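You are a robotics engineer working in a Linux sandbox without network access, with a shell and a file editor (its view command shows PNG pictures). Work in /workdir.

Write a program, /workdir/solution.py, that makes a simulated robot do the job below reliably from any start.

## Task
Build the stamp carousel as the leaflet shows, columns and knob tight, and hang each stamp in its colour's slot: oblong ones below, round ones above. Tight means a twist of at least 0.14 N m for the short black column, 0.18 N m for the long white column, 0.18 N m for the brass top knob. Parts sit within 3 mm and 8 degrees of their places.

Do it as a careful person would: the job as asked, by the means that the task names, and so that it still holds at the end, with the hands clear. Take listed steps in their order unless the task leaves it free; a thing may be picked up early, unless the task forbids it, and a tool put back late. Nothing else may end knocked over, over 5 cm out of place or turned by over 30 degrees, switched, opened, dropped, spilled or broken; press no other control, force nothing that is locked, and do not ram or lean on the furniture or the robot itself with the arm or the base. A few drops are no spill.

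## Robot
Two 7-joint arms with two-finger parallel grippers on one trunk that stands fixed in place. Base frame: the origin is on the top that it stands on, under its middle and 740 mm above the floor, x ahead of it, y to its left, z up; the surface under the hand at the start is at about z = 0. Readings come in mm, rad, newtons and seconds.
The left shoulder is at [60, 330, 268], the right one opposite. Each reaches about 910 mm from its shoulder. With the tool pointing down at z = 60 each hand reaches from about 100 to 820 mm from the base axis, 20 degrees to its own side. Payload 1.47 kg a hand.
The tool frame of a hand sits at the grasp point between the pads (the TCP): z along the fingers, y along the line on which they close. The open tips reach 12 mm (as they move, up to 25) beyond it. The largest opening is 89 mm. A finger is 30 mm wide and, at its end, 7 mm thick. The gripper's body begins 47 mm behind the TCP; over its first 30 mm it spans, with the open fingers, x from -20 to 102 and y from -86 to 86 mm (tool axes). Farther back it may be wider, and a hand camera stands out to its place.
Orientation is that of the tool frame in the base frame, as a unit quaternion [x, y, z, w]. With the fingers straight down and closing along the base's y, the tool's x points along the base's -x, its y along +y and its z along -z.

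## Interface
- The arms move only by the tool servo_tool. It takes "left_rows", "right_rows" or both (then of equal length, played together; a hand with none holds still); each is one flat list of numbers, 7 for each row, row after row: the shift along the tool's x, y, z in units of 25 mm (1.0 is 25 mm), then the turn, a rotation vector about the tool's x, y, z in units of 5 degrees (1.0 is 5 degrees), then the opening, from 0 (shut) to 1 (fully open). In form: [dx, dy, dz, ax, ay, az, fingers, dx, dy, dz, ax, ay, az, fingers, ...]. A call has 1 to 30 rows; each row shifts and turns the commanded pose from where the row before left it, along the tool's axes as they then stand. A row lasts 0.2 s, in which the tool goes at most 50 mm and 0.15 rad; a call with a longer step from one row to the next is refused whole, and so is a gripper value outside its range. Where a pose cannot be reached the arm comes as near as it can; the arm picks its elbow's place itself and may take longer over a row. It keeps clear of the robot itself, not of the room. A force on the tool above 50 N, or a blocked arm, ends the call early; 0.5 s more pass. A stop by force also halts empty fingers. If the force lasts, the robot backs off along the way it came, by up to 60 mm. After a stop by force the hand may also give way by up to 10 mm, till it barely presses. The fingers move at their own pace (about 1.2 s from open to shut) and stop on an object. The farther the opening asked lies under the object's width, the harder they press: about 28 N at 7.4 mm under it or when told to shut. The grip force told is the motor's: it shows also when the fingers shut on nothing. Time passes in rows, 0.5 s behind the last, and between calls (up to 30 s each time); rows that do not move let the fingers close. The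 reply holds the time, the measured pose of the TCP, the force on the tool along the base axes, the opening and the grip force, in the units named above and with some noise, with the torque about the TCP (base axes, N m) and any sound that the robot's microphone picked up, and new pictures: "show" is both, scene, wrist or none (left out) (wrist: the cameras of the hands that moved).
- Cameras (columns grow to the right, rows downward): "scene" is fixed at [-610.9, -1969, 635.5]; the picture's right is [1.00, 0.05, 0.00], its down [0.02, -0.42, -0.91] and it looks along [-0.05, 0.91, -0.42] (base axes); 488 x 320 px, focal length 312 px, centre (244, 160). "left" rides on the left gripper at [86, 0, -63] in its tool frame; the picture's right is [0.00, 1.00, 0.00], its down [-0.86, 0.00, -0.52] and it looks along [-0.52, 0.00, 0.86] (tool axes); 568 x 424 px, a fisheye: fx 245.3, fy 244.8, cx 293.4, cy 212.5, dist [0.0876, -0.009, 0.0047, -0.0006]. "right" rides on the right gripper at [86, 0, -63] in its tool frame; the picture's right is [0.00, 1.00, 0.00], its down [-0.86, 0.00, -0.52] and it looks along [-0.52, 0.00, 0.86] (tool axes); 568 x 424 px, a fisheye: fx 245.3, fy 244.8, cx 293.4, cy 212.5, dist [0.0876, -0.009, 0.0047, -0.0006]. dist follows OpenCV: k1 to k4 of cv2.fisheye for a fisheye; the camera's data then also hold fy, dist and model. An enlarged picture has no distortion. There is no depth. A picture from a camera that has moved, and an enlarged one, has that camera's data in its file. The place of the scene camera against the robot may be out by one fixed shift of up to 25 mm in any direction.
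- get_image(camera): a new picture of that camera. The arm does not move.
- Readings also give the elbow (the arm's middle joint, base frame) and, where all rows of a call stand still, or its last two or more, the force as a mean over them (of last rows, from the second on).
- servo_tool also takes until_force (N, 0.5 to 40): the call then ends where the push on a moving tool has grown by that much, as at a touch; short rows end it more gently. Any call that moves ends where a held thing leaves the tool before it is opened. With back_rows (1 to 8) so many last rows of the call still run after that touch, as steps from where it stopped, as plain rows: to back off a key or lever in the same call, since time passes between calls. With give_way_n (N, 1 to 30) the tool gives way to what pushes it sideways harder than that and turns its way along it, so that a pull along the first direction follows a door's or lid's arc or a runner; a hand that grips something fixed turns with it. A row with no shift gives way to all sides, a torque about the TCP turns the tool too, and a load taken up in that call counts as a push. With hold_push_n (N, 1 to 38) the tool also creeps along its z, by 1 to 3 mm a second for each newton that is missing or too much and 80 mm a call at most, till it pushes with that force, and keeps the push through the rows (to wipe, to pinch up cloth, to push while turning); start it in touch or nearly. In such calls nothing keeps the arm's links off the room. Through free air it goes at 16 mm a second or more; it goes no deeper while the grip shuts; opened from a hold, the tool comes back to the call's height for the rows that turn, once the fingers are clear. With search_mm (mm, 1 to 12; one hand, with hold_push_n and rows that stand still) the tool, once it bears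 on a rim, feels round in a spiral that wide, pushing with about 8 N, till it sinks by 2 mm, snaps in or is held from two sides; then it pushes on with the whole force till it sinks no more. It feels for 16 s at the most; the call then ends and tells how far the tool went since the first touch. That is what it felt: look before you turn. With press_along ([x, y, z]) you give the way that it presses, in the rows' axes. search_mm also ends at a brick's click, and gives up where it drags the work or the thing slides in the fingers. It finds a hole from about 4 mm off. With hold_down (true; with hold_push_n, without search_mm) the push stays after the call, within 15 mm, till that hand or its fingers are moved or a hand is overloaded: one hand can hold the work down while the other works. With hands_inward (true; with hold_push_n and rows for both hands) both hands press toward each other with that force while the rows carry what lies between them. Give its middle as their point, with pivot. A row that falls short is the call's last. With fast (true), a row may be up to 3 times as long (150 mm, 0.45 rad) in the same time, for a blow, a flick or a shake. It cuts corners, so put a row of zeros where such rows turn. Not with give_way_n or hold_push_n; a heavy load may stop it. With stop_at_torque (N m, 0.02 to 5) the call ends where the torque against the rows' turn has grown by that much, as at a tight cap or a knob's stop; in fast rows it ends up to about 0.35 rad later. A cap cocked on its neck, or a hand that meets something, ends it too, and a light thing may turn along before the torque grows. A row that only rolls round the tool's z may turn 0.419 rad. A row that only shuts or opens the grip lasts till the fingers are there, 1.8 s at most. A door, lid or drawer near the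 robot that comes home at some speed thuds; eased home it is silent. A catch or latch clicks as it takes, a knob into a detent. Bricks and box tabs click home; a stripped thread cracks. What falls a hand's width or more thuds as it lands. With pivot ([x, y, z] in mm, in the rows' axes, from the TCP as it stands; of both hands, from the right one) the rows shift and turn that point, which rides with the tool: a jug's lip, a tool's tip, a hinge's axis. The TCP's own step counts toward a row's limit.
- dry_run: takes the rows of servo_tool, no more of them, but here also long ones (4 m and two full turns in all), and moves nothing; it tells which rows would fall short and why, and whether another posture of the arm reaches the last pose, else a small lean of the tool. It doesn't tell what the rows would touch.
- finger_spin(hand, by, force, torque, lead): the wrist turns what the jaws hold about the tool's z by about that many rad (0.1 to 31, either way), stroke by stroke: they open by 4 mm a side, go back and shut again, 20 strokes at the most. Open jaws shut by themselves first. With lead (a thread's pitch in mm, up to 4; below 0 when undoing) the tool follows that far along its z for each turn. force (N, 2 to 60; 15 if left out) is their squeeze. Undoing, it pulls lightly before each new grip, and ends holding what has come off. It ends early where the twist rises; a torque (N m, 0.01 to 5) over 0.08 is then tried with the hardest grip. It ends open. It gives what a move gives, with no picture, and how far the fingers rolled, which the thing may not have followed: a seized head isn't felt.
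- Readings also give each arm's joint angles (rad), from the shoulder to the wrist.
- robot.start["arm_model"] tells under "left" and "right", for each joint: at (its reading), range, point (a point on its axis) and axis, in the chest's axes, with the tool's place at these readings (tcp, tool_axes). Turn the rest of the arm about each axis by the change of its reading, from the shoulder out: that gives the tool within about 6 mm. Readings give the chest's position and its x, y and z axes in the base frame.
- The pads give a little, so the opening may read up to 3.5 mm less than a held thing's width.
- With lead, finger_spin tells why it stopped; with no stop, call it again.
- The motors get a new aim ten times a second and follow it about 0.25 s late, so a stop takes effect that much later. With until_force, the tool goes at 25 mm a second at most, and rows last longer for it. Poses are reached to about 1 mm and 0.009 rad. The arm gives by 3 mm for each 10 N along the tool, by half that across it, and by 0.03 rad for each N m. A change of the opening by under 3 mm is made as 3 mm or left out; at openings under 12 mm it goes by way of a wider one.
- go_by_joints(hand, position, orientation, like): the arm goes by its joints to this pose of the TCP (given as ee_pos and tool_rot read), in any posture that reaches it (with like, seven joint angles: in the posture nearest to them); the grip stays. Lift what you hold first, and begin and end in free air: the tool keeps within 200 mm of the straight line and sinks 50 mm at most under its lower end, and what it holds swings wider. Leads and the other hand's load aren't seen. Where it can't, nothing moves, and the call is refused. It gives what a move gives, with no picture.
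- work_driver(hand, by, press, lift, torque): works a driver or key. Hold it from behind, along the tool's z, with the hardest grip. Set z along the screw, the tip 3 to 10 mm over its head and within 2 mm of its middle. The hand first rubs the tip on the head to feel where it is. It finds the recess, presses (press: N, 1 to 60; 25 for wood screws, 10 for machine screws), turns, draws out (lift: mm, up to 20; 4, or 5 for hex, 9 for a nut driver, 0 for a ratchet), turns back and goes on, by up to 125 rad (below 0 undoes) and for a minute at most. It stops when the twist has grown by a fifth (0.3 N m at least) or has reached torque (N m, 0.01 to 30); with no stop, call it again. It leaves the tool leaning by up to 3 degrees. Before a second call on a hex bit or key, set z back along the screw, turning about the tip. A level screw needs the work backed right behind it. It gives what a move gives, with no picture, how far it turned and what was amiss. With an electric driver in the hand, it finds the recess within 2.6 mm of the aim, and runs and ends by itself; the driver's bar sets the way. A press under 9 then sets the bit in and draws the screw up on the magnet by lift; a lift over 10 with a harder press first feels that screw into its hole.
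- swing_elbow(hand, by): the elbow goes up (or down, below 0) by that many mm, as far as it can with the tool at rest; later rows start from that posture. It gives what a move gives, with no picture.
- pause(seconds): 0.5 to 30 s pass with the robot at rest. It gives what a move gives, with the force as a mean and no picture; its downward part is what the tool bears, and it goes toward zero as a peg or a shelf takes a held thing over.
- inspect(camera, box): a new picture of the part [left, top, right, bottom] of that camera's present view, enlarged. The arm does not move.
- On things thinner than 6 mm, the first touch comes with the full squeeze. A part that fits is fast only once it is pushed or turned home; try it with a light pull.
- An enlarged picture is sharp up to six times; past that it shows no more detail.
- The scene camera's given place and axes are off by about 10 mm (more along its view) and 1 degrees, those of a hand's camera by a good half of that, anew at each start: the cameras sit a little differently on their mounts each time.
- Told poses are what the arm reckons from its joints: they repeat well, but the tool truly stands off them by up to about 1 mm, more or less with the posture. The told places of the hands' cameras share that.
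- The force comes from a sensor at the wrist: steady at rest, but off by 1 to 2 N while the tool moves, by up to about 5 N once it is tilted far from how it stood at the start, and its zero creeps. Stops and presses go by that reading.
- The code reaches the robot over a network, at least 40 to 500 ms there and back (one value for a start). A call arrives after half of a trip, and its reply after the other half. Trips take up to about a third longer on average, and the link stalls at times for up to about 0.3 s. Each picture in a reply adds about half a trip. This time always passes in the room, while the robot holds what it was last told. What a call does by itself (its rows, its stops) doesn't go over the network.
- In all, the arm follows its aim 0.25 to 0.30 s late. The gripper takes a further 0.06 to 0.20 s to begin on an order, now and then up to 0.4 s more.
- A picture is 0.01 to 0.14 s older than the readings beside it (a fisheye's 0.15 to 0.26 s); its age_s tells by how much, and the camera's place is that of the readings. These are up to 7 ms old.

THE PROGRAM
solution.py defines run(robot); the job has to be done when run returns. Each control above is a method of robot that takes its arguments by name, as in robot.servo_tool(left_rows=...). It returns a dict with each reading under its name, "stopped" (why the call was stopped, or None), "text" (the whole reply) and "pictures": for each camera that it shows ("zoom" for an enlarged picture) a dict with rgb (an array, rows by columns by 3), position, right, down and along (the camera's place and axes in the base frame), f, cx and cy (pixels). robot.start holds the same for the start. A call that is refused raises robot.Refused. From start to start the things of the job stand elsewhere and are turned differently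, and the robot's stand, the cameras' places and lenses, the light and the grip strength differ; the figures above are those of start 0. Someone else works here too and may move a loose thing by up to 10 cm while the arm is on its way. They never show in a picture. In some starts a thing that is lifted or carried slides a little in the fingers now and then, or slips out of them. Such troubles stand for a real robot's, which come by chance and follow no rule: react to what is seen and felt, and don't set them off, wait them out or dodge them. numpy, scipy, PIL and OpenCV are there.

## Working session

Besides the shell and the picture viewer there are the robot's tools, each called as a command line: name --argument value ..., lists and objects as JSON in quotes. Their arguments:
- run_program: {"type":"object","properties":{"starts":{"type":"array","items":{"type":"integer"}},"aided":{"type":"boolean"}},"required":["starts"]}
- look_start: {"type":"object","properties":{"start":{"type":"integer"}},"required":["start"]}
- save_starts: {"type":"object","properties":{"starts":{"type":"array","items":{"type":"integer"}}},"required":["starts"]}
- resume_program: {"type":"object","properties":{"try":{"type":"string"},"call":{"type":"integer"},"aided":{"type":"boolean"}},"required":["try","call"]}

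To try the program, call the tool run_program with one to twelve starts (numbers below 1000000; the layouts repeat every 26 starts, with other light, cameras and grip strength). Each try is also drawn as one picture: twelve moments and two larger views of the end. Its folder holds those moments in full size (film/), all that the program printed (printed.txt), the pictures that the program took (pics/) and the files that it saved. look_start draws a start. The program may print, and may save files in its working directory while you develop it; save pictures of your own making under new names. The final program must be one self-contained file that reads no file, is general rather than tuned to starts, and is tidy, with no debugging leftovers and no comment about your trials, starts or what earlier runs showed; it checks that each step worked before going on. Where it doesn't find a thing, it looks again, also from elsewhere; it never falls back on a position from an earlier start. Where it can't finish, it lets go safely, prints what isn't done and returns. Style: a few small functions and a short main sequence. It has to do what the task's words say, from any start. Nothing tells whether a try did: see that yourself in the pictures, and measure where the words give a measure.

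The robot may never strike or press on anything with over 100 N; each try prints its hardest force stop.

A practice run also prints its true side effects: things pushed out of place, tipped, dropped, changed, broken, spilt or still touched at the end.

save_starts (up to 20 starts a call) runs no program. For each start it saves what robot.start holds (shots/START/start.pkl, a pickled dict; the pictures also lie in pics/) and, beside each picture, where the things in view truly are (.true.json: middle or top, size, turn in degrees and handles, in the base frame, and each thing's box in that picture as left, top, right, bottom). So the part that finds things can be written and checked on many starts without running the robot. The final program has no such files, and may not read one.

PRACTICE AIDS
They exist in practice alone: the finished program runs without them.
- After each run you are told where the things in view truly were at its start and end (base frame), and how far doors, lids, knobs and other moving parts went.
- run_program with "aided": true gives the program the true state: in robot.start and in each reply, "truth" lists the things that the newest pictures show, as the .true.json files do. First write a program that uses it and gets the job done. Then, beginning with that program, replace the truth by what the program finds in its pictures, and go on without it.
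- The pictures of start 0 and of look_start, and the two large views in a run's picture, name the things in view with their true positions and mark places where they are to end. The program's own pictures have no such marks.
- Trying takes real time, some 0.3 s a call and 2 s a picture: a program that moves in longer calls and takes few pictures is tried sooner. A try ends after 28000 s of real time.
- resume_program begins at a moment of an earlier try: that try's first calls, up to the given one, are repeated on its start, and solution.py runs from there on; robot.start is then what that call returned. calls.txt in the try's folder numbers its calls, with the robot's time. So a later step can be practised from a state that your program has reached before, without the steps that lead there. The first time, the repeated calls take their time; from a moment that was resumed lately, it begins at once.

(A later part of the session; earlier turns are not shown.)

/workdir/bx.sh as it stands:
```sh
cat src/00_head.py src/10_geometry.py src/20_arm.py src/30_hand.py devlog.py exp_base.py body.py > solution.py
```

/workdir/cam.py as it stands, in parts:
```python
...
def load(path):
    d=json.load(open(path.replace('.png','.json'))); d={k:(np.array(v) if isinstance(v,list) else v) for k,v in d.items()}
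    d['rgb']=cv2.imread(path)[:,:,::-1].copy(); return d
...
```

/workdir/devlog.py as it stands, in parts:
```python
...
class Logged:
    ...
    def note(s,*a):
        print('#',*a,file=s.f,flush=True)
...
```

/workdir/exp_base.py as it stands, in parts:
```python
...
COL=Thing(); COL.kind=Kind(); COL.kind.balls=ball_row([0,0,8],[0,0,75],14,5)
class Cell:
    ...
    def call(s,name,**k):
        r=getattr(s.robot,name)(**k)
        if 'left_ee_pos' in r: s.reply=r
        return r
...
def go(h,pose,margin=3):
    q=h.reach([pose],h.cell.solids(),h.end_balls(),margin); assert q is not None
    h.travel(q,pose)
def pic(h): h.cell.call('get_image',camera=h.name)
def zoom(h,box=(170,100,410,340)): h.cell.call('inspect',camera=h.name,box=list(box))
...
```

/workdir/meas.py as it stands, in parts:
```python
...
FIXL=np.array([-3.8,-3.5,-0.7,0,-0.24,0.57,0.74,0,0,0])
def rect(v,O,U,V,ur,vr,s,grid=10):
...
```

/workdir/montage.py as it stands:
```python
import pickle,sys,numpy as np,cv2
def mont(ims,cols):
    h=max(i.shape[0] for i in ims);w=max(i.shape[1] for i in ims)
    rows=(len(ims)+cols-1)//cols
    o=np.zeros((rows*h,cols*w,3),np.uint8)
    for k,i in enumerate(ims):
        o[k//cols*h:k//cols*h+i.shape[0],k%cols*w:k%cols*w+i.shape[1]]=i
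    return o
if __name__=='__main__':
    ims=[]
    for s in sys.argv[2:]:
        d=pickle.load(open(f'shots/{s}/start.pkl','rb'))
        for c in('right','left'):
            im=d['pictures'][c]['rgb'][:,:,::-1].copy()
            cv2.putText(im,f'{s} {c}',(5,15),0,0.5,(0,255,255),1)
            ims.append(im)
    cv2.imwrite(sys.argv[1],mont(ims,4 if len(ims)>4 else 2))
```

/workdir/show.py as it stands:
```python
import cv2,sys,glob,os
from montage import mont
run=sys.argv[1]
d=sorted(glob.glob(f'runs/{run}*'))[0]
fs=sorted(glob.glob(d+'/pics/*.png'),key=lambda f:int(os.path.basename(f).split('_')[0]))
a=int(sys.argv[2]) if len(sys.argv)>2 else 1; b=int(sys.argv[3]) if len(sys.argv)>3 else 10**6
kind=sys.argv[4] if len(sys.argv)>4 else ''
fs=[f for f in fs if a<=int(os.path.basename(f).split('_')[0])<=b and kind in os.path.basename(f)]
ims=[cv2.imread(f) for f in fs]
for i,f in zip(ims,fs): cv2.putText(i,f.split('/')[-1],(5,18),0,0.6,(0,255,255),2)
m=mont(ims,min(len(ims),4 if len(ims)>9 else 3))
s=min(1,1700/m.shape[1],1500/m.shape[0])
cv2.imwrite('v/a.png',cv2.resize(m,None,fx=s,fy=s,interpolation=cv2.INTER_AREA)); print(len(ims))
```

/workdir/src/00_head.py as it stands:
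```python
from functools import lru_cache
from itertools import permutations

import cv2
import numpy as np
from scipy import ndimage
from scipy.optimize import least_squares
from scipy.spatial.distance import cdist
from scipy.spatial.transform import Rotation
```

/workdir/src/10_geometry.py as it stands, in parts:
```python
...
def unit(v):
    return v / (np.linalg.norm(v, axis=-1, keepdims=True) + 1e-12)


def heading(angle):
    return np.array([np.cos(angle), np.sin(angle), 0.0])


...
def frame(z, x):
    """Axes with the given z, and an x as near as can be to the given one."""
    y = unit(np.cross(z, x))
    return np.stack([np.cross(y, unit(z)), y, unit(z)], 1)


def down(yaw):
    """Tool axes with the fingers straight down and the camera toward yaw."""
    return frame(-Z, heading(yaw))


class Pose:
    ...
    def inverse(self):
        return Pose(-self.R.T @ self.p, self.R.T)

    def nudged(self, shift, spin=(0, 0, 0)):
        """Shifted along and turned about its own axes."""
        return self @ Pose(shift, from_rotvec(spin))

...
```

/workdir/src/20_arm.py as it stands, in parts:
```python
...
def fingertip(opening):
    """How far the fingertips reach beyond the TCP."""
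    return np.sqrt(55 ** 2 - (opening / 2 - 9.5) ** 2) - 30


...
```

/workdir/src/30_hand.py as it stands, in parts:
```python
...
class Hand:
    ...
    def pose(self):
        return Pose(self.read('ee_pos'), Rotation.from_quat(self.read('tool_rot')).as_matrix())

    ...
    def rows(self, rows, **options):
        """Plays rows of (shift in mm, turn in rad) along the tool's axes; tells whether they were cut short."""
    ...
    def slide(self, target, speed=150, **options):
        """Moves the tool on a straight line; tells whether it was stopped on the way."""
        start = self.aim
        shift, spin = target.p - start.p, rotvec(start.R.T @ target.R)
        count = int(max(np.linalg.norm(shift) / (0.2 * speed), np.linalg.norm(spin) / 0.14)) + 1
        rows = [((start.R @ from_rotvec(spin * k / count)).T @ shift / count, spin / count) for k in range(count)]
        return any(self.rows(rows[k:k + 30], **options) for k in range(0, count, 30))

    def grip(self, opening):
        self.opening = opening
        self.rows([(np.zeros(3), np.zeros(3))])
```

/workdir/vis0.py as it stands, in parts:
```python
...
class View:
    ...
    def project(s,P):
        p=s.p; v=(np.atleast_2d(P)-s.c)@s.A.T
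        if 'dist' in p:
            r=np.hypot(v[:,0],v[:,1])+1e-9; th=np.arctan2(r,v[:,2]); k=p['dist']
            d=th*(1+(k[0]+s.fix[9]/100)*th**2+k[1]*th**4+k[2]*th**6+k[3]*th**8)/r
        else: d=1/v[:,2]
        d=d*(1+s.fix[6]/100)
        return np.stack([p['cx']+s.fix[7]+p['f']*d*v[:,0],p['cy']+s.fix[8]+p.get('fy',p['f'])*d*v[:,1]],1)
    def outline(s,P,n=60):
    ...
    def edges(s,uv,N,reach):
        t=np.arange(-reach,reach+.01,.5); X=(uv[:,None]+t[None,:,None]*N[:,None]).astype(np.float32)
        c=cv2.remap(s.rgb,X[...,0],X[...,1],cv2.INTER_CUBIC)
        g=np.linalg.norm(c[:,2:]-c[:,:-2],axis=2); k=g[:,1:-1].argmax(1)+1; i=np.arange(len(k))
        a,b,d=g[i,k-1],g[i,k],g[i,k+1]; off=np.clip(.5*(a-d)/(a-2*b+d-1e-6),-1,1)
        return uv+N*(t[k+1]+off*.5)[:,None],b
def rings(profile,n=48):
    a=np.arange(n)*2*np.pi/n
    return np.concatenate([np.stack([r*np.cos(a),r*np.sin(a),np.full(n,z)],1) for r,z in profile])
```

View /workdir/v/a.png

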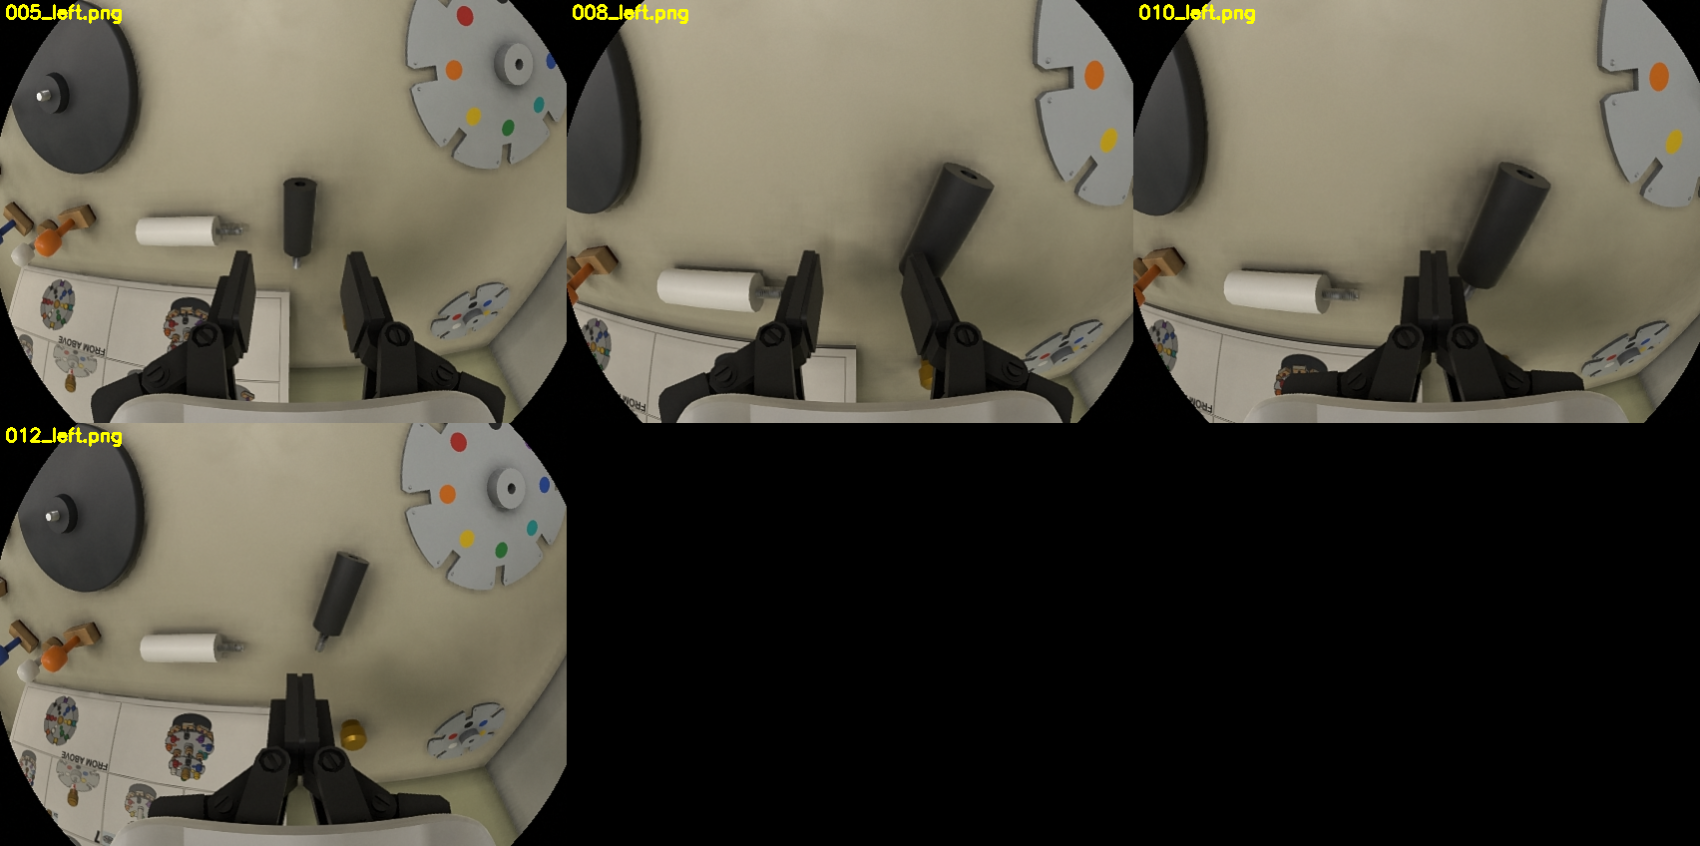

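```bash
cd /workdir && cat cam.py vis0.py ba.py meas.py | head -220
```

```text
import numpy as np, json, cv2
def load(path):
    d=json.load(open(path.replace('.png','.json'))); d={k:(np.array(v) if isinstance(v,list) else v) for k,v in d.items()}
    d['rgb']=cv2.imread(path)[:,:,::-1].copy(); return d
def axes(p): return np.array([p['right'],p['down'],p['along']],float)
def project(p,P):
    v=(np.atleast_2d(P)-p['position'])@axes(p).T
    if 'dist' in p:
        r=np.hypot(v[:,0],v[:,1])+1e-9; th=np.arctan2(r,v[:,2]); k=p['dist']
        d=th*(1+k[0]*th**2+k[1]*th**4+k[2]*th**6+k[3]*th**8)/r
    else: d=1/v[:,2]
    return np.stack([p['cx']+p['f']*d*v[:,0],p['cy']+p.get('fy',p['f'])*d*v[:,1]],1)
def ray(p,uv):
    uv=np.atleast_2d(uv).astype(float)
    x=(uv[:,0]-p['cx'])/p['f']; y=(uv[:,1]-p['cy'])/p.get('fy',p['f'])
    if 'dist' in p:
        rd=np.hypot(x,y)+1e-9; th=rd.copy(); k=p['dist']
        for _ in range(20): th=rd/(1+k[0]*th**2+k[1]*th**4+k[2]*th**6+k[3]*th**8)
        v=np.stack([x/rd*np.sin(th),y/rd*np.sin(th),np.cos(th)],1)
    else:
        v=np.stack([x,y,np.ones_like(x)],1); v/=np.linalg.norm(v,axis=1)[:,None]
    return v@axes(p)
def onplane(p,uv,z):
    d=ray(p,uv); return p['position']+d*((z-p['position'][2])/d[:,2])[:,None]
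import numpy as np, cv2, pickle
from scipy.spatial.transform import Rotation as Rot
from scipy.optimize import least_squares
from scipy.ndimage import map_coordinates
class View:
    def __init__(s,p,fix=None):
        s.p=p; s.rgb=p['rgb'].astype(np.float32); s.A0=np.array([p['right'],p['down'],p['along']],float); s.c0=np.array(p['position'],float)
        s.set(np.zeros(10) if fix is None else fix)
    def set(s,fix):
        s.fix=fix; s.c=s.c0+s.A0.T@fix[:3]; s.A=Rot.from_rotvec(np.radians(fix[3:6])).as_matrix()@s.A0; return s
    def project(s,P):
        p=s.p; v=(np.atleast_2d(P)-s.c)@s.A.T
        if 'dist' in p:
            r=np.hypot(v[:,0],v[:,1])+1e-9; th=np.arctan2(r,v[:,2]); k=p['dist']
            d=th*(1+(k[0]+s.fix[9]/100)*th**2+k[1]*th**4+k[2]*th**6+k[3]*th**8)/r
        else: d=1/v[:,2]
        d=d*(1+s.fix[6]/100)
        return np.stack([p['cx']+s.fix[7]+p['f']*d*v[:,0],p['cy']+s.fix[8]+p.get('fy',p['f'])*d*v[:,1]],1)
    def outline(s,P,n=60):
        ax=P.mean(0)-s.c; ax/=np.linalg.norm(ax); u=np.cross(ax,s.A[1]); u/=np.linalg.norm(u); w=np.cross(ax,u)
        d=P-s.c; g=np.stack([d@u,d@w],1)/(d@ax)[:,None]
        h=cv2.convexHull((g*1000).astype(np.float32),returnPoints=False)[:,0]; h=np.r_[h,h[0]]
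        L=np.r_[0,np.cumsum(np.linalg.norm(np.diff(g[h],axis=0),axis=1))]
        t=(np.arange(n)+.5)/n*L[-1]
        at=lambda t:np.stack([np.interp(t,L,P[h,k],period=L[-1]) for k in range(3)],1)
        Q=at(t); tan=s.project(at(t+L[-1]/200))-s.project(at(t-L[-1]/200))
        N=np.stack([tan[:,1],-tan[:,0]],1); N/=np.linalg.norm(N,axis=1)[:,None]
        N*=np.sign(((s.project(Q)-s.project(P.mean(0)))*N).sum(1))[:,None]
        return Q,N
    def edges(s,uv,N,reach):
        t=np.arange(-reach,reach+.01,.5); X=(uv[:,None]+t[None,:,None]*N[:,None]).astype(np.float32)
        c=cv2.remap(s.rgb,X[...,0],X[...,1],cv2.INTER_CUBIC)
        g=np.linalg.norm(c[:,2:]-c[:,:-2],axis=2); k=g[:,1:-1].argmax(1)+1; i=np.arange(len(k))
        a,b,d=g[i,k-1],g[i,k],g[i,k+1]; off=np.clip(.5*(a-d)/(a-2*b+d-1e-6),-1,1)
        return uv+N*(t[k+1]+off*.5)[:,None],b
def rings(profile,n=48):
    a=np.arange(n)*2*np.pi/n
    return np.concatenate([np.stack([r*np.cos(a),r*np.sin(a),np.full(n,z)],1) for r,z in profile])
from vis0 import *
import sys
np.set_printoptions(precision=2,suppress=True,linewidth=170)
for s in (1,27,53):
  log=pickle.load(open(f'runs/006_start{s}/log.pkl','rb'))
  for hi,h in enumerate(('left','right')):
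    fish=[View(l['pictures'][h]) for l in log if h in l['pictures']]
    zoom=[View(l['pictures']['zoom']) for l in log if 'zoom' in l['pictures']][hi*9:hi*9+9]
    for name,views,free in(('fish6',fish,6),('fish7',fish,7),('fish9',fish,9),('zoom6',zoom,6),('zoom7',zoom,7)):
        x=np.r_[317,122,75,6,np.zeros(10)]
        for reach in (14,6,3,3):
            obs=[]
            for v in views:
                v.set(x[4:]); Q,N=v.outline(rings([(x[2],0),(x[2],x[3])])+[x[0],x[1],0],100)
                e,g=v.edges(v.project(Q),N,reach*(2.5 if name[0]=='z' else 1)); obs.append(((Q-[x[0],x[1],0])/[x[2],x[2],x[3]],N,e))
            def res(y):
                z=np.r_[y,np.zeros(10-free)]
                return np.concatenate([((v.set(z[4:]).project(U*[z[2],z[2],z[3]]+[z[0],z[1],0])-e)*N).sum(1)*245/v.p['f'] for v,(U,N,e) in zip(views,obs)])
            r=least_squares(res,x[:4+free],loss='soft_l1',f_scale=.3); x[:4+free]=r.x
        print(s,h,name,x,'rms %.3f'%np.sqrt(np.mean(r.fun**2)))
from vis0 import *
from cam import load
from montage import mont
FIXL=np.array([-3.8,-3.5,-0.7,0,-0.24,0.57,0.74,0,0,0])
def rect(v,O,U,V,ur,vr,s,grid=10):
    us=np.arange(ur[0],ur[1],1/s); vs=np.arange(vr[1],vr[0],-1/s)
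    A,Bv=np.meshgrid(us,vs); P=np.array(O)+A[...,None]*U+Bv[...,None]*V
    uv=v.project(P.reshape(-1,3)).reshape(*A.shape,2).astype(np.float32)
    im=cv2.remap(v.p['rgb'],uv[...,0],uv[...,1],cv2.INTER_CUBIC)[:,:,::-1].copy(); ov=im.copy()
    for u in range(int(np.ceil(ur[0]/grid))*grid,int(ur[1])+1,grid):
        x=int(round((u-ur[0])*s)); cv2.line(ov,(x,0),(x,im.shape[0]),(255,255,0),1); cv2.putText(im,str(u),(x+2,12),0,.4,(0,0,255),1); cv2.putText(ov,str(u),(x+2,12),0,.4,(0,0,255),1)
    for u in range(int(np.ceil(vr[0]/grid))*grid,int(vr[1])+1,grid):
        y=int(round((vr[1]-u)*s)); cv2.line(ov,(0,y),(im.shape[1],y),(255,255,0),1); cv2.putText(im,str(u),(2,y-2),0,.4,(0,0,255),1); cv2.putText(ov,str(u),(2,y-2),0,.4,(0,0,255),1)
    return cv2.addWeighted(im,.7,ov,.3,0)
X,Y,Z=np.eye(3)
if __name__=='__main__':
    V=lambda f:View(load('runs/004_start1/pics/%s.png'%f),FIXL)
    a=np.radians(-118); U=np.array([np.cos(a),np.sin(a),0]); W=np.cross(Z,U)
    i1=rect(V('025_zoom'),[295,473,4],U,W,(-100,100),(-100,100),4)
    a=np.radians(-93); U=np.array([np.cos(a),np.sin(a),0]); W=np.cross(Z,U)
    i2=rect(V('033_zoom'),[613,575,4],U,W,(-80,80),(-80,80),5)
    i3=rect(V('019_zoom'),[445,290,12.5],-Y,X,(-50,90),(-60,60),5.7)
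    i4=rect(V('013_left'),[455,210,12.5],-Y,X,(-70,70),(-60,60),5.7)
    cv2.imwrite('v/a.png',mont([i1,i2,i3,i4],2))
```

```bash
cd /workdir && cat > t1.py <<'E'
from meas import *
v=View(load('runs/007_start1/pics/012_left.png'),FIXL)
i1=rect(v,[420,330,12],-Y,X,(-60,60),(-60,70),6)
v=View(load('runs/007_start1/pics/010_left.png'),FIXL)
i2=rect(v,[420,330,12],-Y,X,(-60,60),(-60,70),6)
cv2.imwrite('v/a.png',mont([i1,i2],2))
E
python3 t1.py
```

```text
(no output)
```

View /workdir/v/a.png

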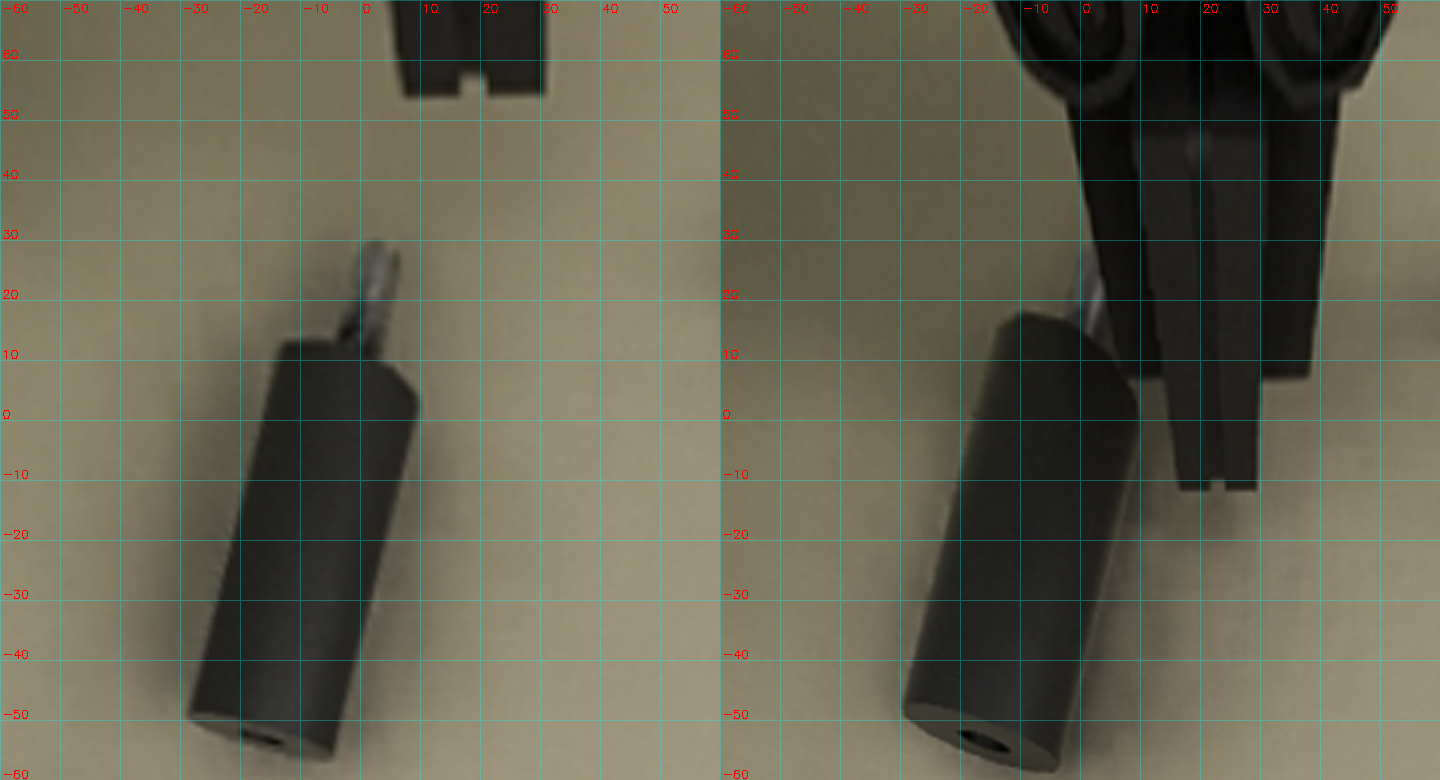

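```bash
cd /workdir && cat > body.py <<'E'
def body(c,L,R):
    L.grip(45)
    a=np.radians(-13); d=heading(a); O=np.array([366.8,346.3,12])
    g=Pose(O*[1,1,0]+13*d+(1.5+fingertip(24))*Z,down(np.pi+a))
    L.slide(g+90*Z); pic(L)
    L.slide(g+32*Z); pic(L)
    L.slide(g,until_force=8); pic(L); L.grip(0); pic(L)
    L.load=COL; L.hold=L.pose.inverse()@Pose(O,frame(d,Z))
    c.robot.note(L.hold.p,L.hold.R.round(2).tolist())
    L.slide(g+100*Z); pic(L)
    zb=unit(np.array([0,1.,-1])); za=unit(np.array([0,-1.,-1]))
    A=Pose([330,0,300],frame(za,zb)); go(L,A); pic(L)
    col=L.pose@L.hold
    R.grip(45)
    Bp=Pose(col@[0,0,62-24+fingertip(24)],frame(zb,X))
    go(R,Bp.nudged([0,0,-70])); pic(R); zoom(R); pic(L); zoom(L,(120,80,460,420))
    R.slide(Bp,until_force=8); pic(R); pic(L)
    R.grip(0); L.grip(50); L.load=None
    L.slide(L.aim.nudged([0,0,-60])); pic(R); zoom(R); pic(L); zoom(L,(120,80,460,420))
    R.load=COL; R.hold=R.pose.inverse()@col
    go(L,Pose([330,380,380],down(0)))
    go(R,Pose([317.3,111.4,150],down(1.05))); pic(R); zoom(R)
E
sh bx.sh
```

```text
(no output)
```

resume_program --try "007_start1" --call 10

```text
start 1: the program ran to its end; ended at 47 s after 33 calls; force stops 0; side effects: car low is still touched; picture: runs/008_start1/film.png
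truly, at the start (base frame, mm): large slotted disc middle [295.0, 473.0, 8.0], turned -118.0 degrees; red oblong stamp middle [123.0, -36.0, 33.0], turned -24.0 degrees; orange oblong stamp middle [442.0, 75.0, 33.0], turned 100.0 degrees; yellow oblong stamp middle [260.0, -85.0, 33.0], turned -120.0 degrees; green oblong stamp middle [491.0, -315.0, 33.0], turned 133.0 degrees; teal oblong stamp middle [370.0, -65.0, 33.0], turned -118.0 degrees; blue oblong stamp middle [447.0, -44.0, 33.0], turned 38.0 degrees; purple oblong stamp middle [143.0, -253.0, 33.0], turned -85.0 degrees; black oblong stamp middle [280.0, -206.0, 33.0], turned 23.0 degrees; small slotted disc middle [613.0, 575.0, 8.0], turned -93.0 degrees; red round stamp middle [310.0, -11.0, 33.0], turned 13.0 degrees; white round stamp middle [464.0, 11.0, 33.0], turned 73.0 degrees; green round stamp middle [149.0, -193.0, 33.0], turned -128.0 degrees; yellow round stamp middle [341.0, -339.0, 33.0], turned 155.0 degrees; blue round stamp middle [208.0, 232.0, 33.0], turned -107.0 degrees; black round stamp middle [260.0, -360.0, 33.0], turned 3.0 degrees
truly, at the end (base frame, mm): large slotted disc middle [295.0, 473.0, 8.0], turned -118.0 degrees; red oblong stamp middle [123.0, -36.0, 33.0], turned -24.0 degrees; orange oblong stamp middle [442.0, 75.0, 33.0], turned 100.0 degrees; yellow oblong stamp middle [260.0, -85.0, 33.0], turned -120.0 degrees; green oblong stamp middle [491.0, -315.0, 33.0], turned 133.0 degrees; teal oblong stamp middle [370.0, -65.0, 33.0], turned -118.0 degrees; blue oblong stamp middle [447.0, -44.0, 33.0], turned 38.0 degrees; purple oblong stamp middle [143.0, -253.0, 33.0], turned -85.0 degrees; black oblong stamp middle [280.0, -206.0, 33.0], turned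 23.0 degrees; small slotted disc middle [613.0, 575.0, 8.0], turned -93.0 degrees; red round stamp middle [310.0, -11.0, 33.0], turned 13.0 degrees; white round stamp middle [464.0, 11.0, 33.0], turned 73.0 degrees; green round stamp middle [149.0, -193.0, 33.0], turned -128.0 degrees; yellow round stamp middle [341.0, -339.0, 33.0], turned 155.0 degrees; blue round stamp middle [208.0, 232.0, 33.0], turned -107.0 degrees; black round stamp middle [260.0, -360.0, 33.0], turned 3.0 degrees
```

```bash
cd /workdir && cut -c1-250 runs/008_start1/log.txt; python3 show.py 008
```

```text
1 16.6 servo_tool L {n: 1,d: [0.0,0.0,0.0],o: 45} p[417.2,308.8,125.6] F[-0.2,0.1,-0.4] T[-0.02,-0.04,0.0] w45.3 g0.1
2 17.7 servo_tool L {n: 2,d: [39.4,32.5,9.3],o: 45,w: [-0.0,-0.0,13.0]} p[379.4,343.7,117.0] F[-0.4,-0.1,-0.2] T[0.01,-0.07,0.01] w45.3 g0.1
3  get_image L  pic1
4 18.8 servo_tool L {n: 2,d: [-0.0,0.0,58.0],o: 45} p[379.1,343.4,58.4] F[0.1,0.1,-0.2] T[-0.03,0.02,0.01] w45.3 g0.1
5  get_image L  pic2
6 20.7 servo_tool L {until_force: 8,n: 2,d: [0.0,0.0,32.0],o: 45} p[378.9,343.3,26.6] F[0.0,0.0,-0.1] T[0.0,0.0,0.01] w45.3 g0.0
7  get_image L  pic3
8 22.2 servo_tool L {n: 1,d: [0.0,0.0,0.0],o: 0} p[379.9,343.3,26.9] F[0.1,-0.2,-0.1] T[0.01,0.01,0.0] w25.5 g28.6
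9  get_image L  pic4
# [13.3 -0.1 15. ] [[0.01, -0.0, -1.0], [0.0, -1.0, 0.0], [-1.0, -0.0, -0.01]]
10 23.8 servo_tool L {n: 4,d: [-0.0,-0.0,-100.0],o: 0} p[379.6,343.8,126.6] F[0.1,0.2,-0.6] T[-0.03,0.03,0.0] w25.5 g27.2
11  get_image L  pic5
12 29.7 go_by_joints L {position: [330.0,0.0,300.0]} p[330.0,-0.1,299.4] F[-1.4,1.7,-1.1] T[-0.23,-0.14,0.14] w25.5 g27.9 dq0.02 j[0.64,-0.5,0.02,2.53,0.91,0.81,1.67]
13  get_image L  pic6
14 31.6 servo_tool R {n: 1,d: [0.0,0.0,0.0],o: 45} p[330.2,-199.9,380.1] F[-0.1,0.1,-0.1] T[-0.01,-0.02,0.0] w45.3 g0.1
15 33.4 go_by_joints R {position: [329.8,-95.1,373.5]} p[329.6,-95.2,373.4] F[-0.3,0.3,-0.3] T[0.0,-0.03,-0.02] w45.3 g0.0 dq0.00 j[0.28,-0.7,-0.0,2.44,0.8,1.25,0.08]
16  get_image R  pic7
17  inspect R {box: [170,100,410,340]} pic8 2.06 times; it has an f, cx and cy of its own
18  get_image L  pic9
19  inspect L {box: [120,80,460,420]} pic10 1.15 times; it has an f, cx and cy of its own
20 37.1 servo_tool R {until_force: 8,n: 3,d: [0.0,-0.0,70.0],o: 45} p[329.2,-45.7,324.0] F[-0.1,0.1,-0.1] T[0.01,-0.01,0.0] w45.3 g0.0
21  get_image R  pic11
22  get_image L  pic12
23 38.7 servo_tool R {n: 1,d: [0.0,0.0,0.0],o: 0} p[329.3,-45.3,324.5] F[-0.4,2.0,1.3] T[0.08,-0.01,0.1] w26.1 g27.8
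24 40.1 servo_tool L {n: 1,d: [0.0,0.0,0.0],o: 50} p[329.7,-0.1,299.8] F[-1.2,1.8,-0.5] T[-0.25,-0.13,0.13] w49.5 g0.1
25 41.2 servo_tool L {n: 2,d: [-0.0,0.0,-60.0],o: 50} p[330.2,42.5,342.7] F[-1.4,2.0,-0.4] T[-0.26,-0.15,0.15] w49.5 g0.1
26  get_image R  pic13
27  inspect R {box: [170,100,410,340]} pic14 2.06 times; it has an f, cx and cy of its own
28  get_image L  pic15
29  inspect L {box: [120,80,460,420]} pic16 1.15 times; it has an f, cx and cy of its own
30 44.5 go_by_joints L {position: [330.0,380.0,380.0]} p[329.9,380.4,380.4] F[0.0,-0.1,-0.2] T[0.01,-0.01,0.0] w49.5 g0.1 dq0.01 j[-0.18,-0.66,-0.01,2.18,-0.0,1.62,-0.18]
31 47.2 go_by_joints R {position: [317.3,111.4,150.0]} p[317.4,110.9,150.3] F[0.0,0.1,-0.1] T[-0.02,-0.01,0.01] w26.1 g27.9 dq0.04 j[1.0,0.22,0.04,2.0,-0.01,0.92,0.0]
32  get_image R  pic17
33  inspect R {box: [170,100,410,340]} pic18 2.06 times; it has an f, cx and cy of its own
# real time 30
19
```

View /workdir/v/a.png

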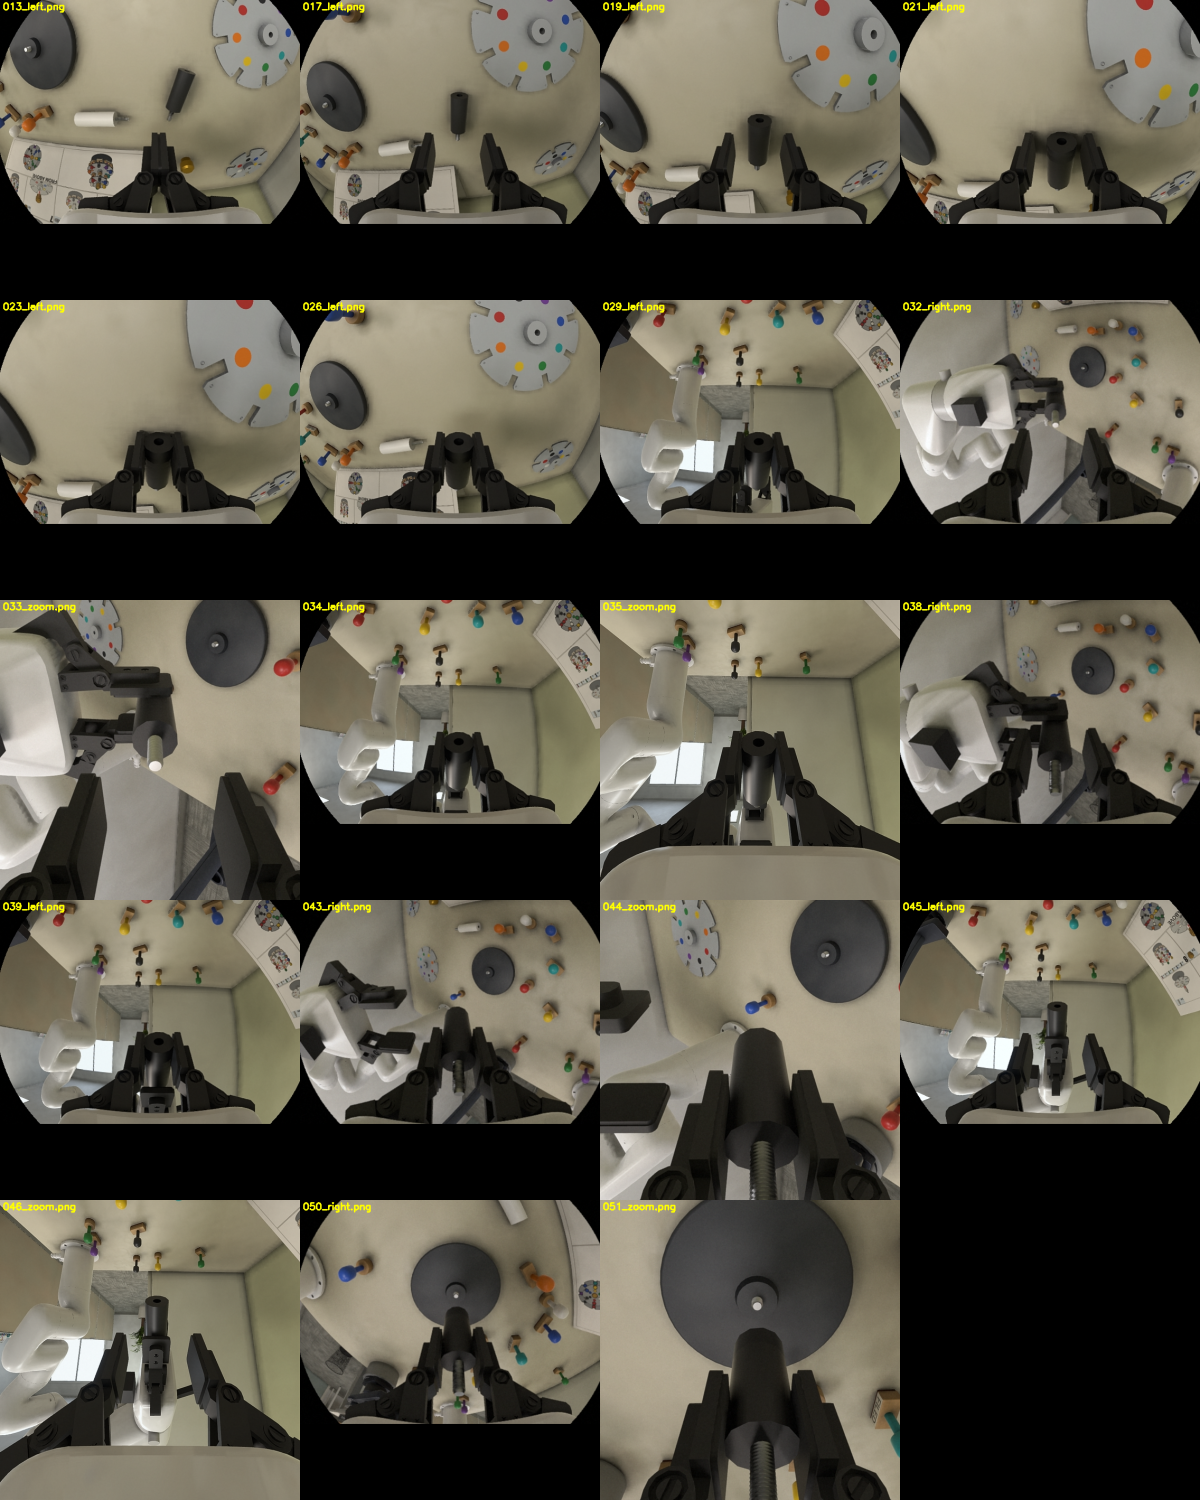

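```bash
cd /workdir && tail -3 runs/008_start1/calls.txt; cat > body.py <<'E'
def body(c,L,R):
    R.load=COL; R.hold=Pose([0,0,63],frame(-Z,X))
    P=Pose([317.3,111.4,0],down(1.05))
    R.slide(P+105*Z); pic(R); zoom(R)
    R.slide(P+70*Z,speed=10,until_force=4); pic(R); zoom(R)
    c.call('pause',seconds=.5)
    z=np.zeros(3)
    R.rows([(z,z)]*3,hold_push_n=10,search_mm=4)
    pic(R); zoom(R)
    c.call('finger_spin',hand='right',by=6.3,force=15,torque=0.1,lead=1.25)
    pic(R); zoom(R)
    c.call('finger_spin',hand='right',by=20,force=15,torque=0.1,lead=1.25)
    pic(R); zoom(R)
E
sh bx.sh
```

```text
41 47.2 s go_by_joints
42 47.3 s get_image
43 47.4 s inspect
```

resume_program --try "008_start1" --call 43

```text
start 1: the program ran to its end; ended at 151 s after 16 calls; force stops 0; side effects: none; picture: runs/009_start1/film.png
truly, at the start (base frame, mm): large slotted disc middle [295.0, 473.0, 8.0], turned -118.0 degrees; red oblong stamp middle [123.0, -36.0, 33.0], turned -24.0 degrees; orange oblong stamp middle [442.0, 75.0, 33.0], turned 100.0 degrees; yellow oblong stamp middle [260.0, -85.0, 33.0], turned -120.0 degrees; green oblong stamp middle [491.0, -315.0, 33.0], turned 133.0 degrees; teal oblong stamp middle [370.0, -65.0, 33.0], turned -118.0 degrees; blue oblong stamp middle [447.0, -44.0, 33.0], turned 38.0 degrees; purple oblong stamp middle [143.0, -253.0, 33.0], turned -85.0 degrees; black oblong stamp middle [280.0, -206.0, 33.0], turned 23.0 degrees; small slotted disc middle [613.0, 575.0, 8.0], turned -93.0 degrees; red round stamp middle [310.0, -11.0, 33.0], turned 13.0 degrees; white round stamp middle [464.0, 11.0, 33.0], turned 73.0 degrees; green round stamp middle [149.0, -193.0, 33.0], turned -128.0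 degrees; yellow round stamp middle [341.0, -339.0, 33.0], turned 155.0 degrees; blue round stamp middle [208.0, 232.0, 33.0], turned -107.0 degrees; black round stamp middle [260.0, -360.0, 33.0], turned 3.0 degrees
truly, at the end (base frame, mm): large slotted disc middle [295.0, 473.0, 8.0], turned -118.0 degrees; red oblong stamp middle [123.0, -36.0, 33.0], turned -24.0 degrees; orange oblong stamp middle [442.0, 75.0, 33.0], turned 100.0 degrees; yellow oblong stamp middle [260.0, -85.0, 33.0], turned -120.0 degrees; teal oblong stamp middle [370.0, -65.0, 33.0], turned -118.0 degrees; blue oblong stamp middle [447.0, -44.0, 33.0], turned 38.0 degrees; purple oblong stamp middle [143.0, -253.0, 33.0], turned -85.0 degrees; black oblong stamp middle [280.0, -206.0, 33.0], turned 23.0 degrees; small slotted disc middle [613.0, 575.0, 8.0], turned -93.0 degrees; red round stamp middle [310.0, -11.0, 33.0], turned 13.0 degrees; white round stamp middle [464.0, 11.0, 33.0], turned 73.0 degrees; green round stamp middle [149.0, -193.0, 33.0], turned -128.0 degrees; yellow round stamp middle [341.0, -339.0, 33.0], turned 155.0 degrees; blue round stamp middle [208.0, 232.0, 33.0], turned -107.0 degrees; black round stamp middle [260.0, -360.0, 33.0], turned 3.0 degrees; short black column middle [319.0, 112.0, 68.0], turned 73.0 degrees
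```

```bash
cd /workdir && cut -c1-650 runs/009_start1/log.txt; python3 show.py 009
```

```text
1 48.6 servo_tool R {n: 2,d: [0.2,-1.5,45.4],o: 0} p[316.1,111.7,105.2] F[-0.1,0.0,-0.3] T[0.0,-0.02,0.0] w26.1 g27.6
2  get_image R  pic1
3  inspect R {box: [170,100,410,340]} pic2 2.06 times; it has an f, cx and cy of its own
4 50.9 servo_tool R {until_force: 4,n: 18,d: [-0.0,0.0,35.0],o: 0} p[316.1,111.5,95.1] F[0.0,0.1,0.4] T[-0.02,0.0,0.01] w26.1 g28.1 stopped in row 8 (right hand): the force on the tool changed by as much as was asked; the commanded pose now lies on the row's line, as far along as the tool got
5  get_image R  pic3
6  inspect R {box: [170,100,410,340]} pic4 2.06 times; it has an f, cx and cy of its own
7 52.1 pause  {seconds: 0.5} p[330.1,379.8,380.1] F[0.0,-0.2,-0.2] T[0.03,-0.02,0.0] w49.5 g0.1 p[316.1,111.5,95.1] F[-0.1,0.1,0.0] T[-0.01,-0.03,0.01] w26.1 g27.6
8 65.3 servo_tool R {hold_push_n: 10,search_mm: 4,n: 3,d: [0.0,0.0,0.0],o: 0} p[319.1,112.6,90.7] F[-0.8,1.2,0.0] T[0.02,-0.04,0.01] w25.5 g28.2 the right tool went since the first touch: [2.8, 0.7, -4.6] stopped in row 3 (right hand): it sank and bears again, or is held from two sides; the commanded pose is now the measured one
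9  get_image R  pic5
10  inspect R {box: [170,100,410,340]} pic6 2.06 times; it has an f, cx and cy of its own
11 86.5 finger_spin R {by: 6.3,force: 15,torque: 0.1,lead: 1.25} p[319.0,112.5,89.5] F[-0.2,0.0,0.0] T[-0.01,-0.04,0.01] w38.7 g0.0 j[1.38,0.36,-0.36,2.03,0.18,0.8,3.01] fingers rolled: 6.301 strokes: 3
12  get_image R  pic7
13  inspect R {box: [170,100,410,340]} pic8 2.06 times; it has an f, cx and cy of its own
14 151.2 finger_spin R {by: 20,force: 15,torque: 0.1,lead: 1.25} p[319.0,111.8,87.0] F[0.0,0.1,0.1] T[-0.02,0.0,0.01] w38.7 g0.0 j[1.68,0.42,-0.68,2.04,0.37,0.81,3.07] fingers rolled: 15.882 strokes: 6
15  get_image R  pic9
16  inspect R {box: [170,100,410,340]} pic10 2.06 times; it has an f, cx and cy of its own
# real time 74
11
```

View /workdir/v/a.png

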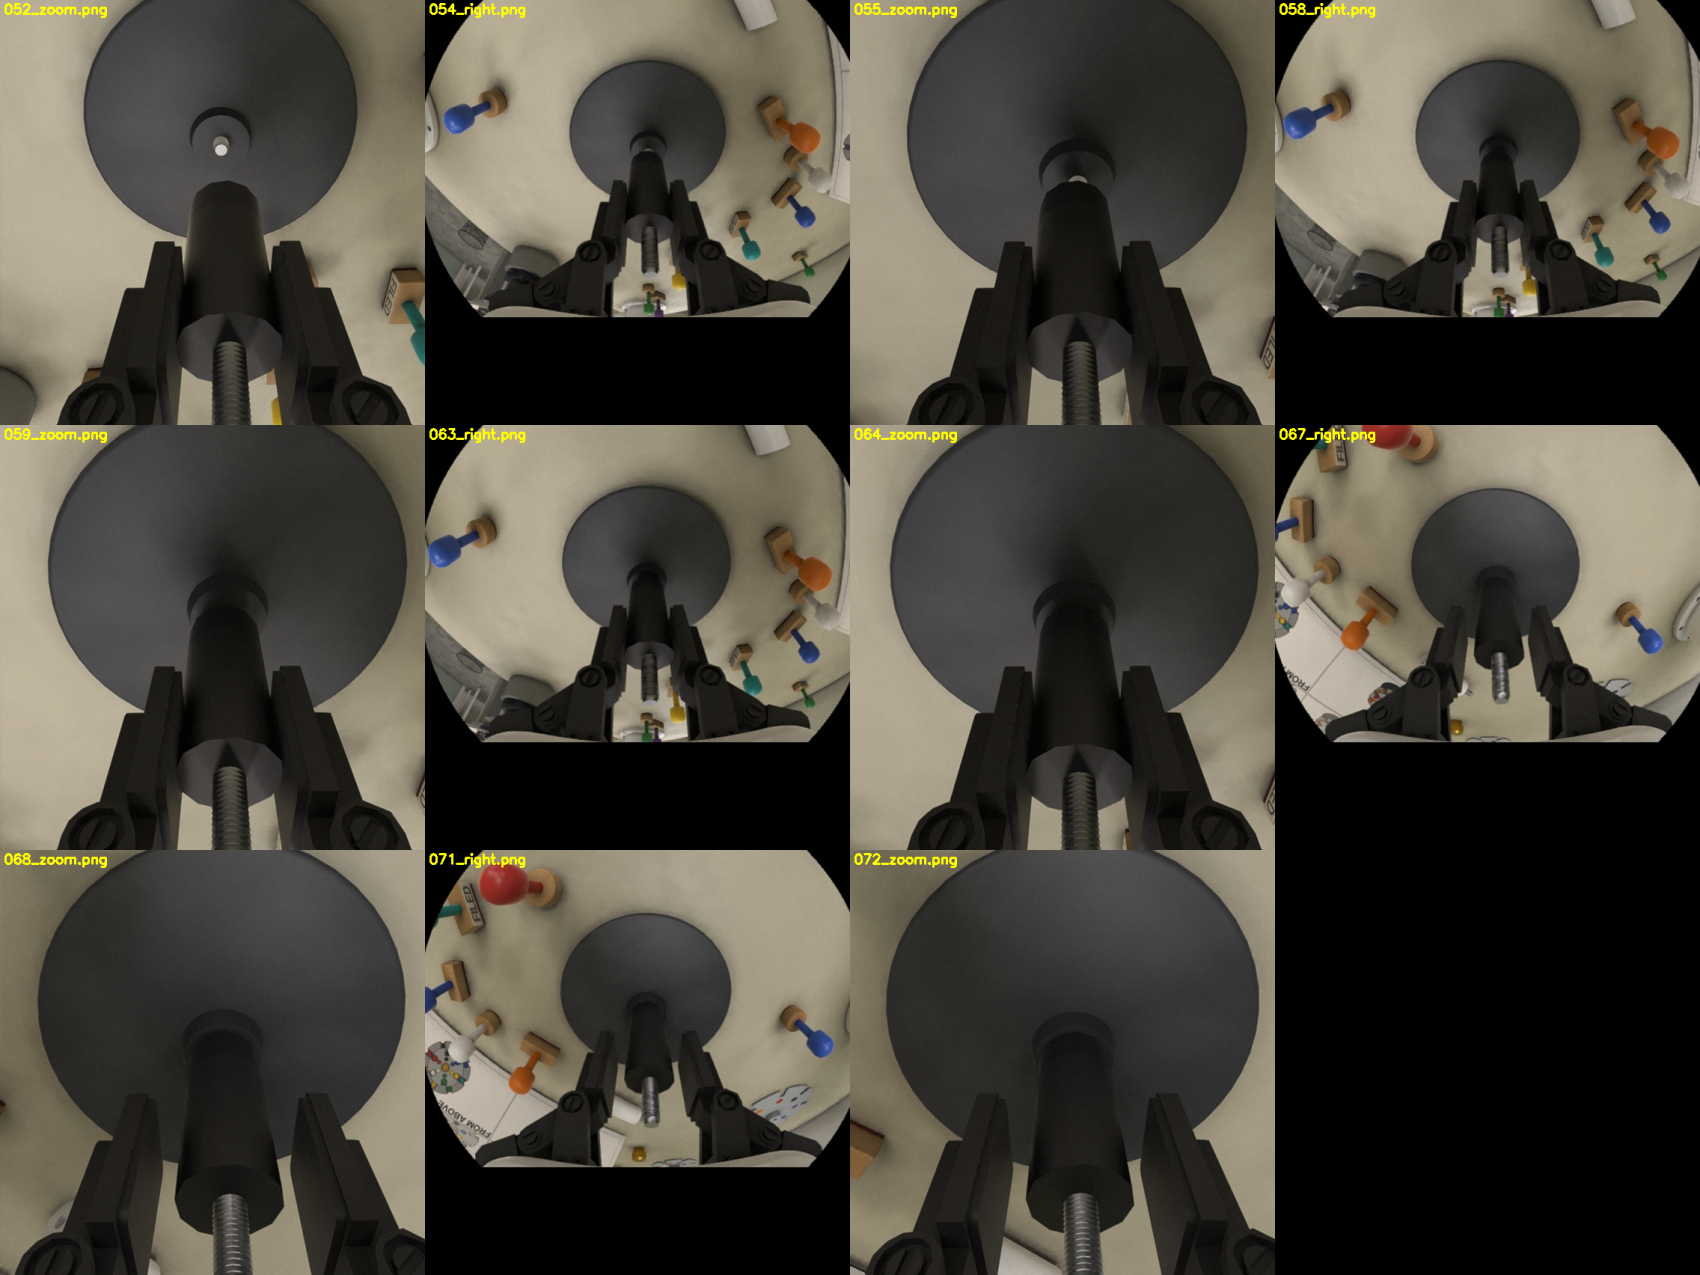

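```bash
cd /workdir && cat > t1.py <<'E'
from meas import *
np.set_printoptions(precision=2,suppress=True,linewidth=170)
rec=pickle.load(open('runs/009_start1/rec.pkl','rb'))
print(rec[13]['text']); print(rec[13].keys())
FIXR=np.array([-2.3,3.1,12.4,-0.69,-0.14,-0.46,1.24,0,0,0])
ims=[]
for n in (52,55,59,64,68,72):
    v=View(load('runs/009_start1/pics/%03d_zoom.png'%n),FIXR)
    x=np.r_[318,111.]
    for reach in (14,6,3,3):
        Q,N=v.outline(rings([(74.7,0),(74.7,5)])+[x[0],x[1],0],100)
        uv=v.project(Q); ok=(uv[:,1]<230)&(uv[:,1]>5); Q=Q[ok]; N=N[ok]
        e,g=v.edges(v.project(Q),N,reach*2)
        U=Q-[x[0],x[1],0]
        r=least_squares(lambda y:((v.project(U+[y[0],y[1],0])-e)*N).sum(1),x,loss='soft_l1',f_scale=.3); x=r.x
    print(n,x,np.sqrt(np.mean(r.fun**2)))
    u=v.A[0]
    if n>60: ims.append(rect(v,[319,112,0],u,Z,(-30,30),(0,125),7))
cv2.imwrite('v/a.png',mont(ims,3))
E
python3 t1.py
```

```text
t: 151.2
left_ee_pos: [330.1, 379.8, 380.2]
left_tool_rot: [1.0, 0.002, 0.001, 0.001]
left_contact_force: [0.0, -0.1, 0.1]
left_mean force: [0.08, -0.14, -0.06]
left_ft_torque: [0.02, -0.01, -0.01]
left_grip_width: 49.5
left_gripper_force: 0.1
left_joint angles: [-0.175, -0.665, -0.007, 2.182, -0.002, 1.625, -0.176]
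left_elbow: [-77.0, 306.0, 531.1]
right_ee_pos: [319.0, 111.8, 87.0]
right_tool_rot: [-0.412, 0.911, 0.002, -0.005]
right_contact_force: [0.0, 0.1, 0.1]
right_mean force: [0.3, 0.6, -0.23]
right_ft_torque: [-0.02, 0.0, 0.01]
right_grip_width: 38.7
right_gripper_force: 0.0
right_joint angles: [1.679, 0.419, -0.682, 2.035, 0.372, 0.813, 3.07]
right_elbow: [76.0, -171.0, 519.0]
chest position: [0.1, -0.0, 268.0]
chest axes: [[1.0, 0.0, 0.0], [0.0, 1.0, 0.0], [0.0, 0.0, 1.0]]
head pan, tilt: [0.138, 1.08]
fingers rolled: 15.882
strokes: 6
dict_keys(['stopped', 'text', 't', 'left_ee_pos', 'left_tool_rot', 'left_contact_force', 'left_mean force', 'left_ft_torque', 'left_grip_width', 'left_gripper_force', 'left_joint angles', 'left_elbow', 'right_ee_pos', 'right_tool_rot', 'right_contact_force', 'right_mean force', 'right_ft_torque', 'right_grip_width', 'right_gripper_force', 'right_joint angles', 'right_elbow', 'chest position', 'chest axes', 'head pan, tilt', 'fingers rolled', 'strokes', 'npics'])
52 [317.37 111.52] 0.22652144553782405
55 [317.27 111.3 ] 0.18767589972038118
59 [317.28 111.58] 0.15628114735078075
64 [317.99 111.76] 0.21568035974957347
68 [318.07 111.82] 0.11877869154843294
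72 [318.04 112.03] 0.21081873591197556
```

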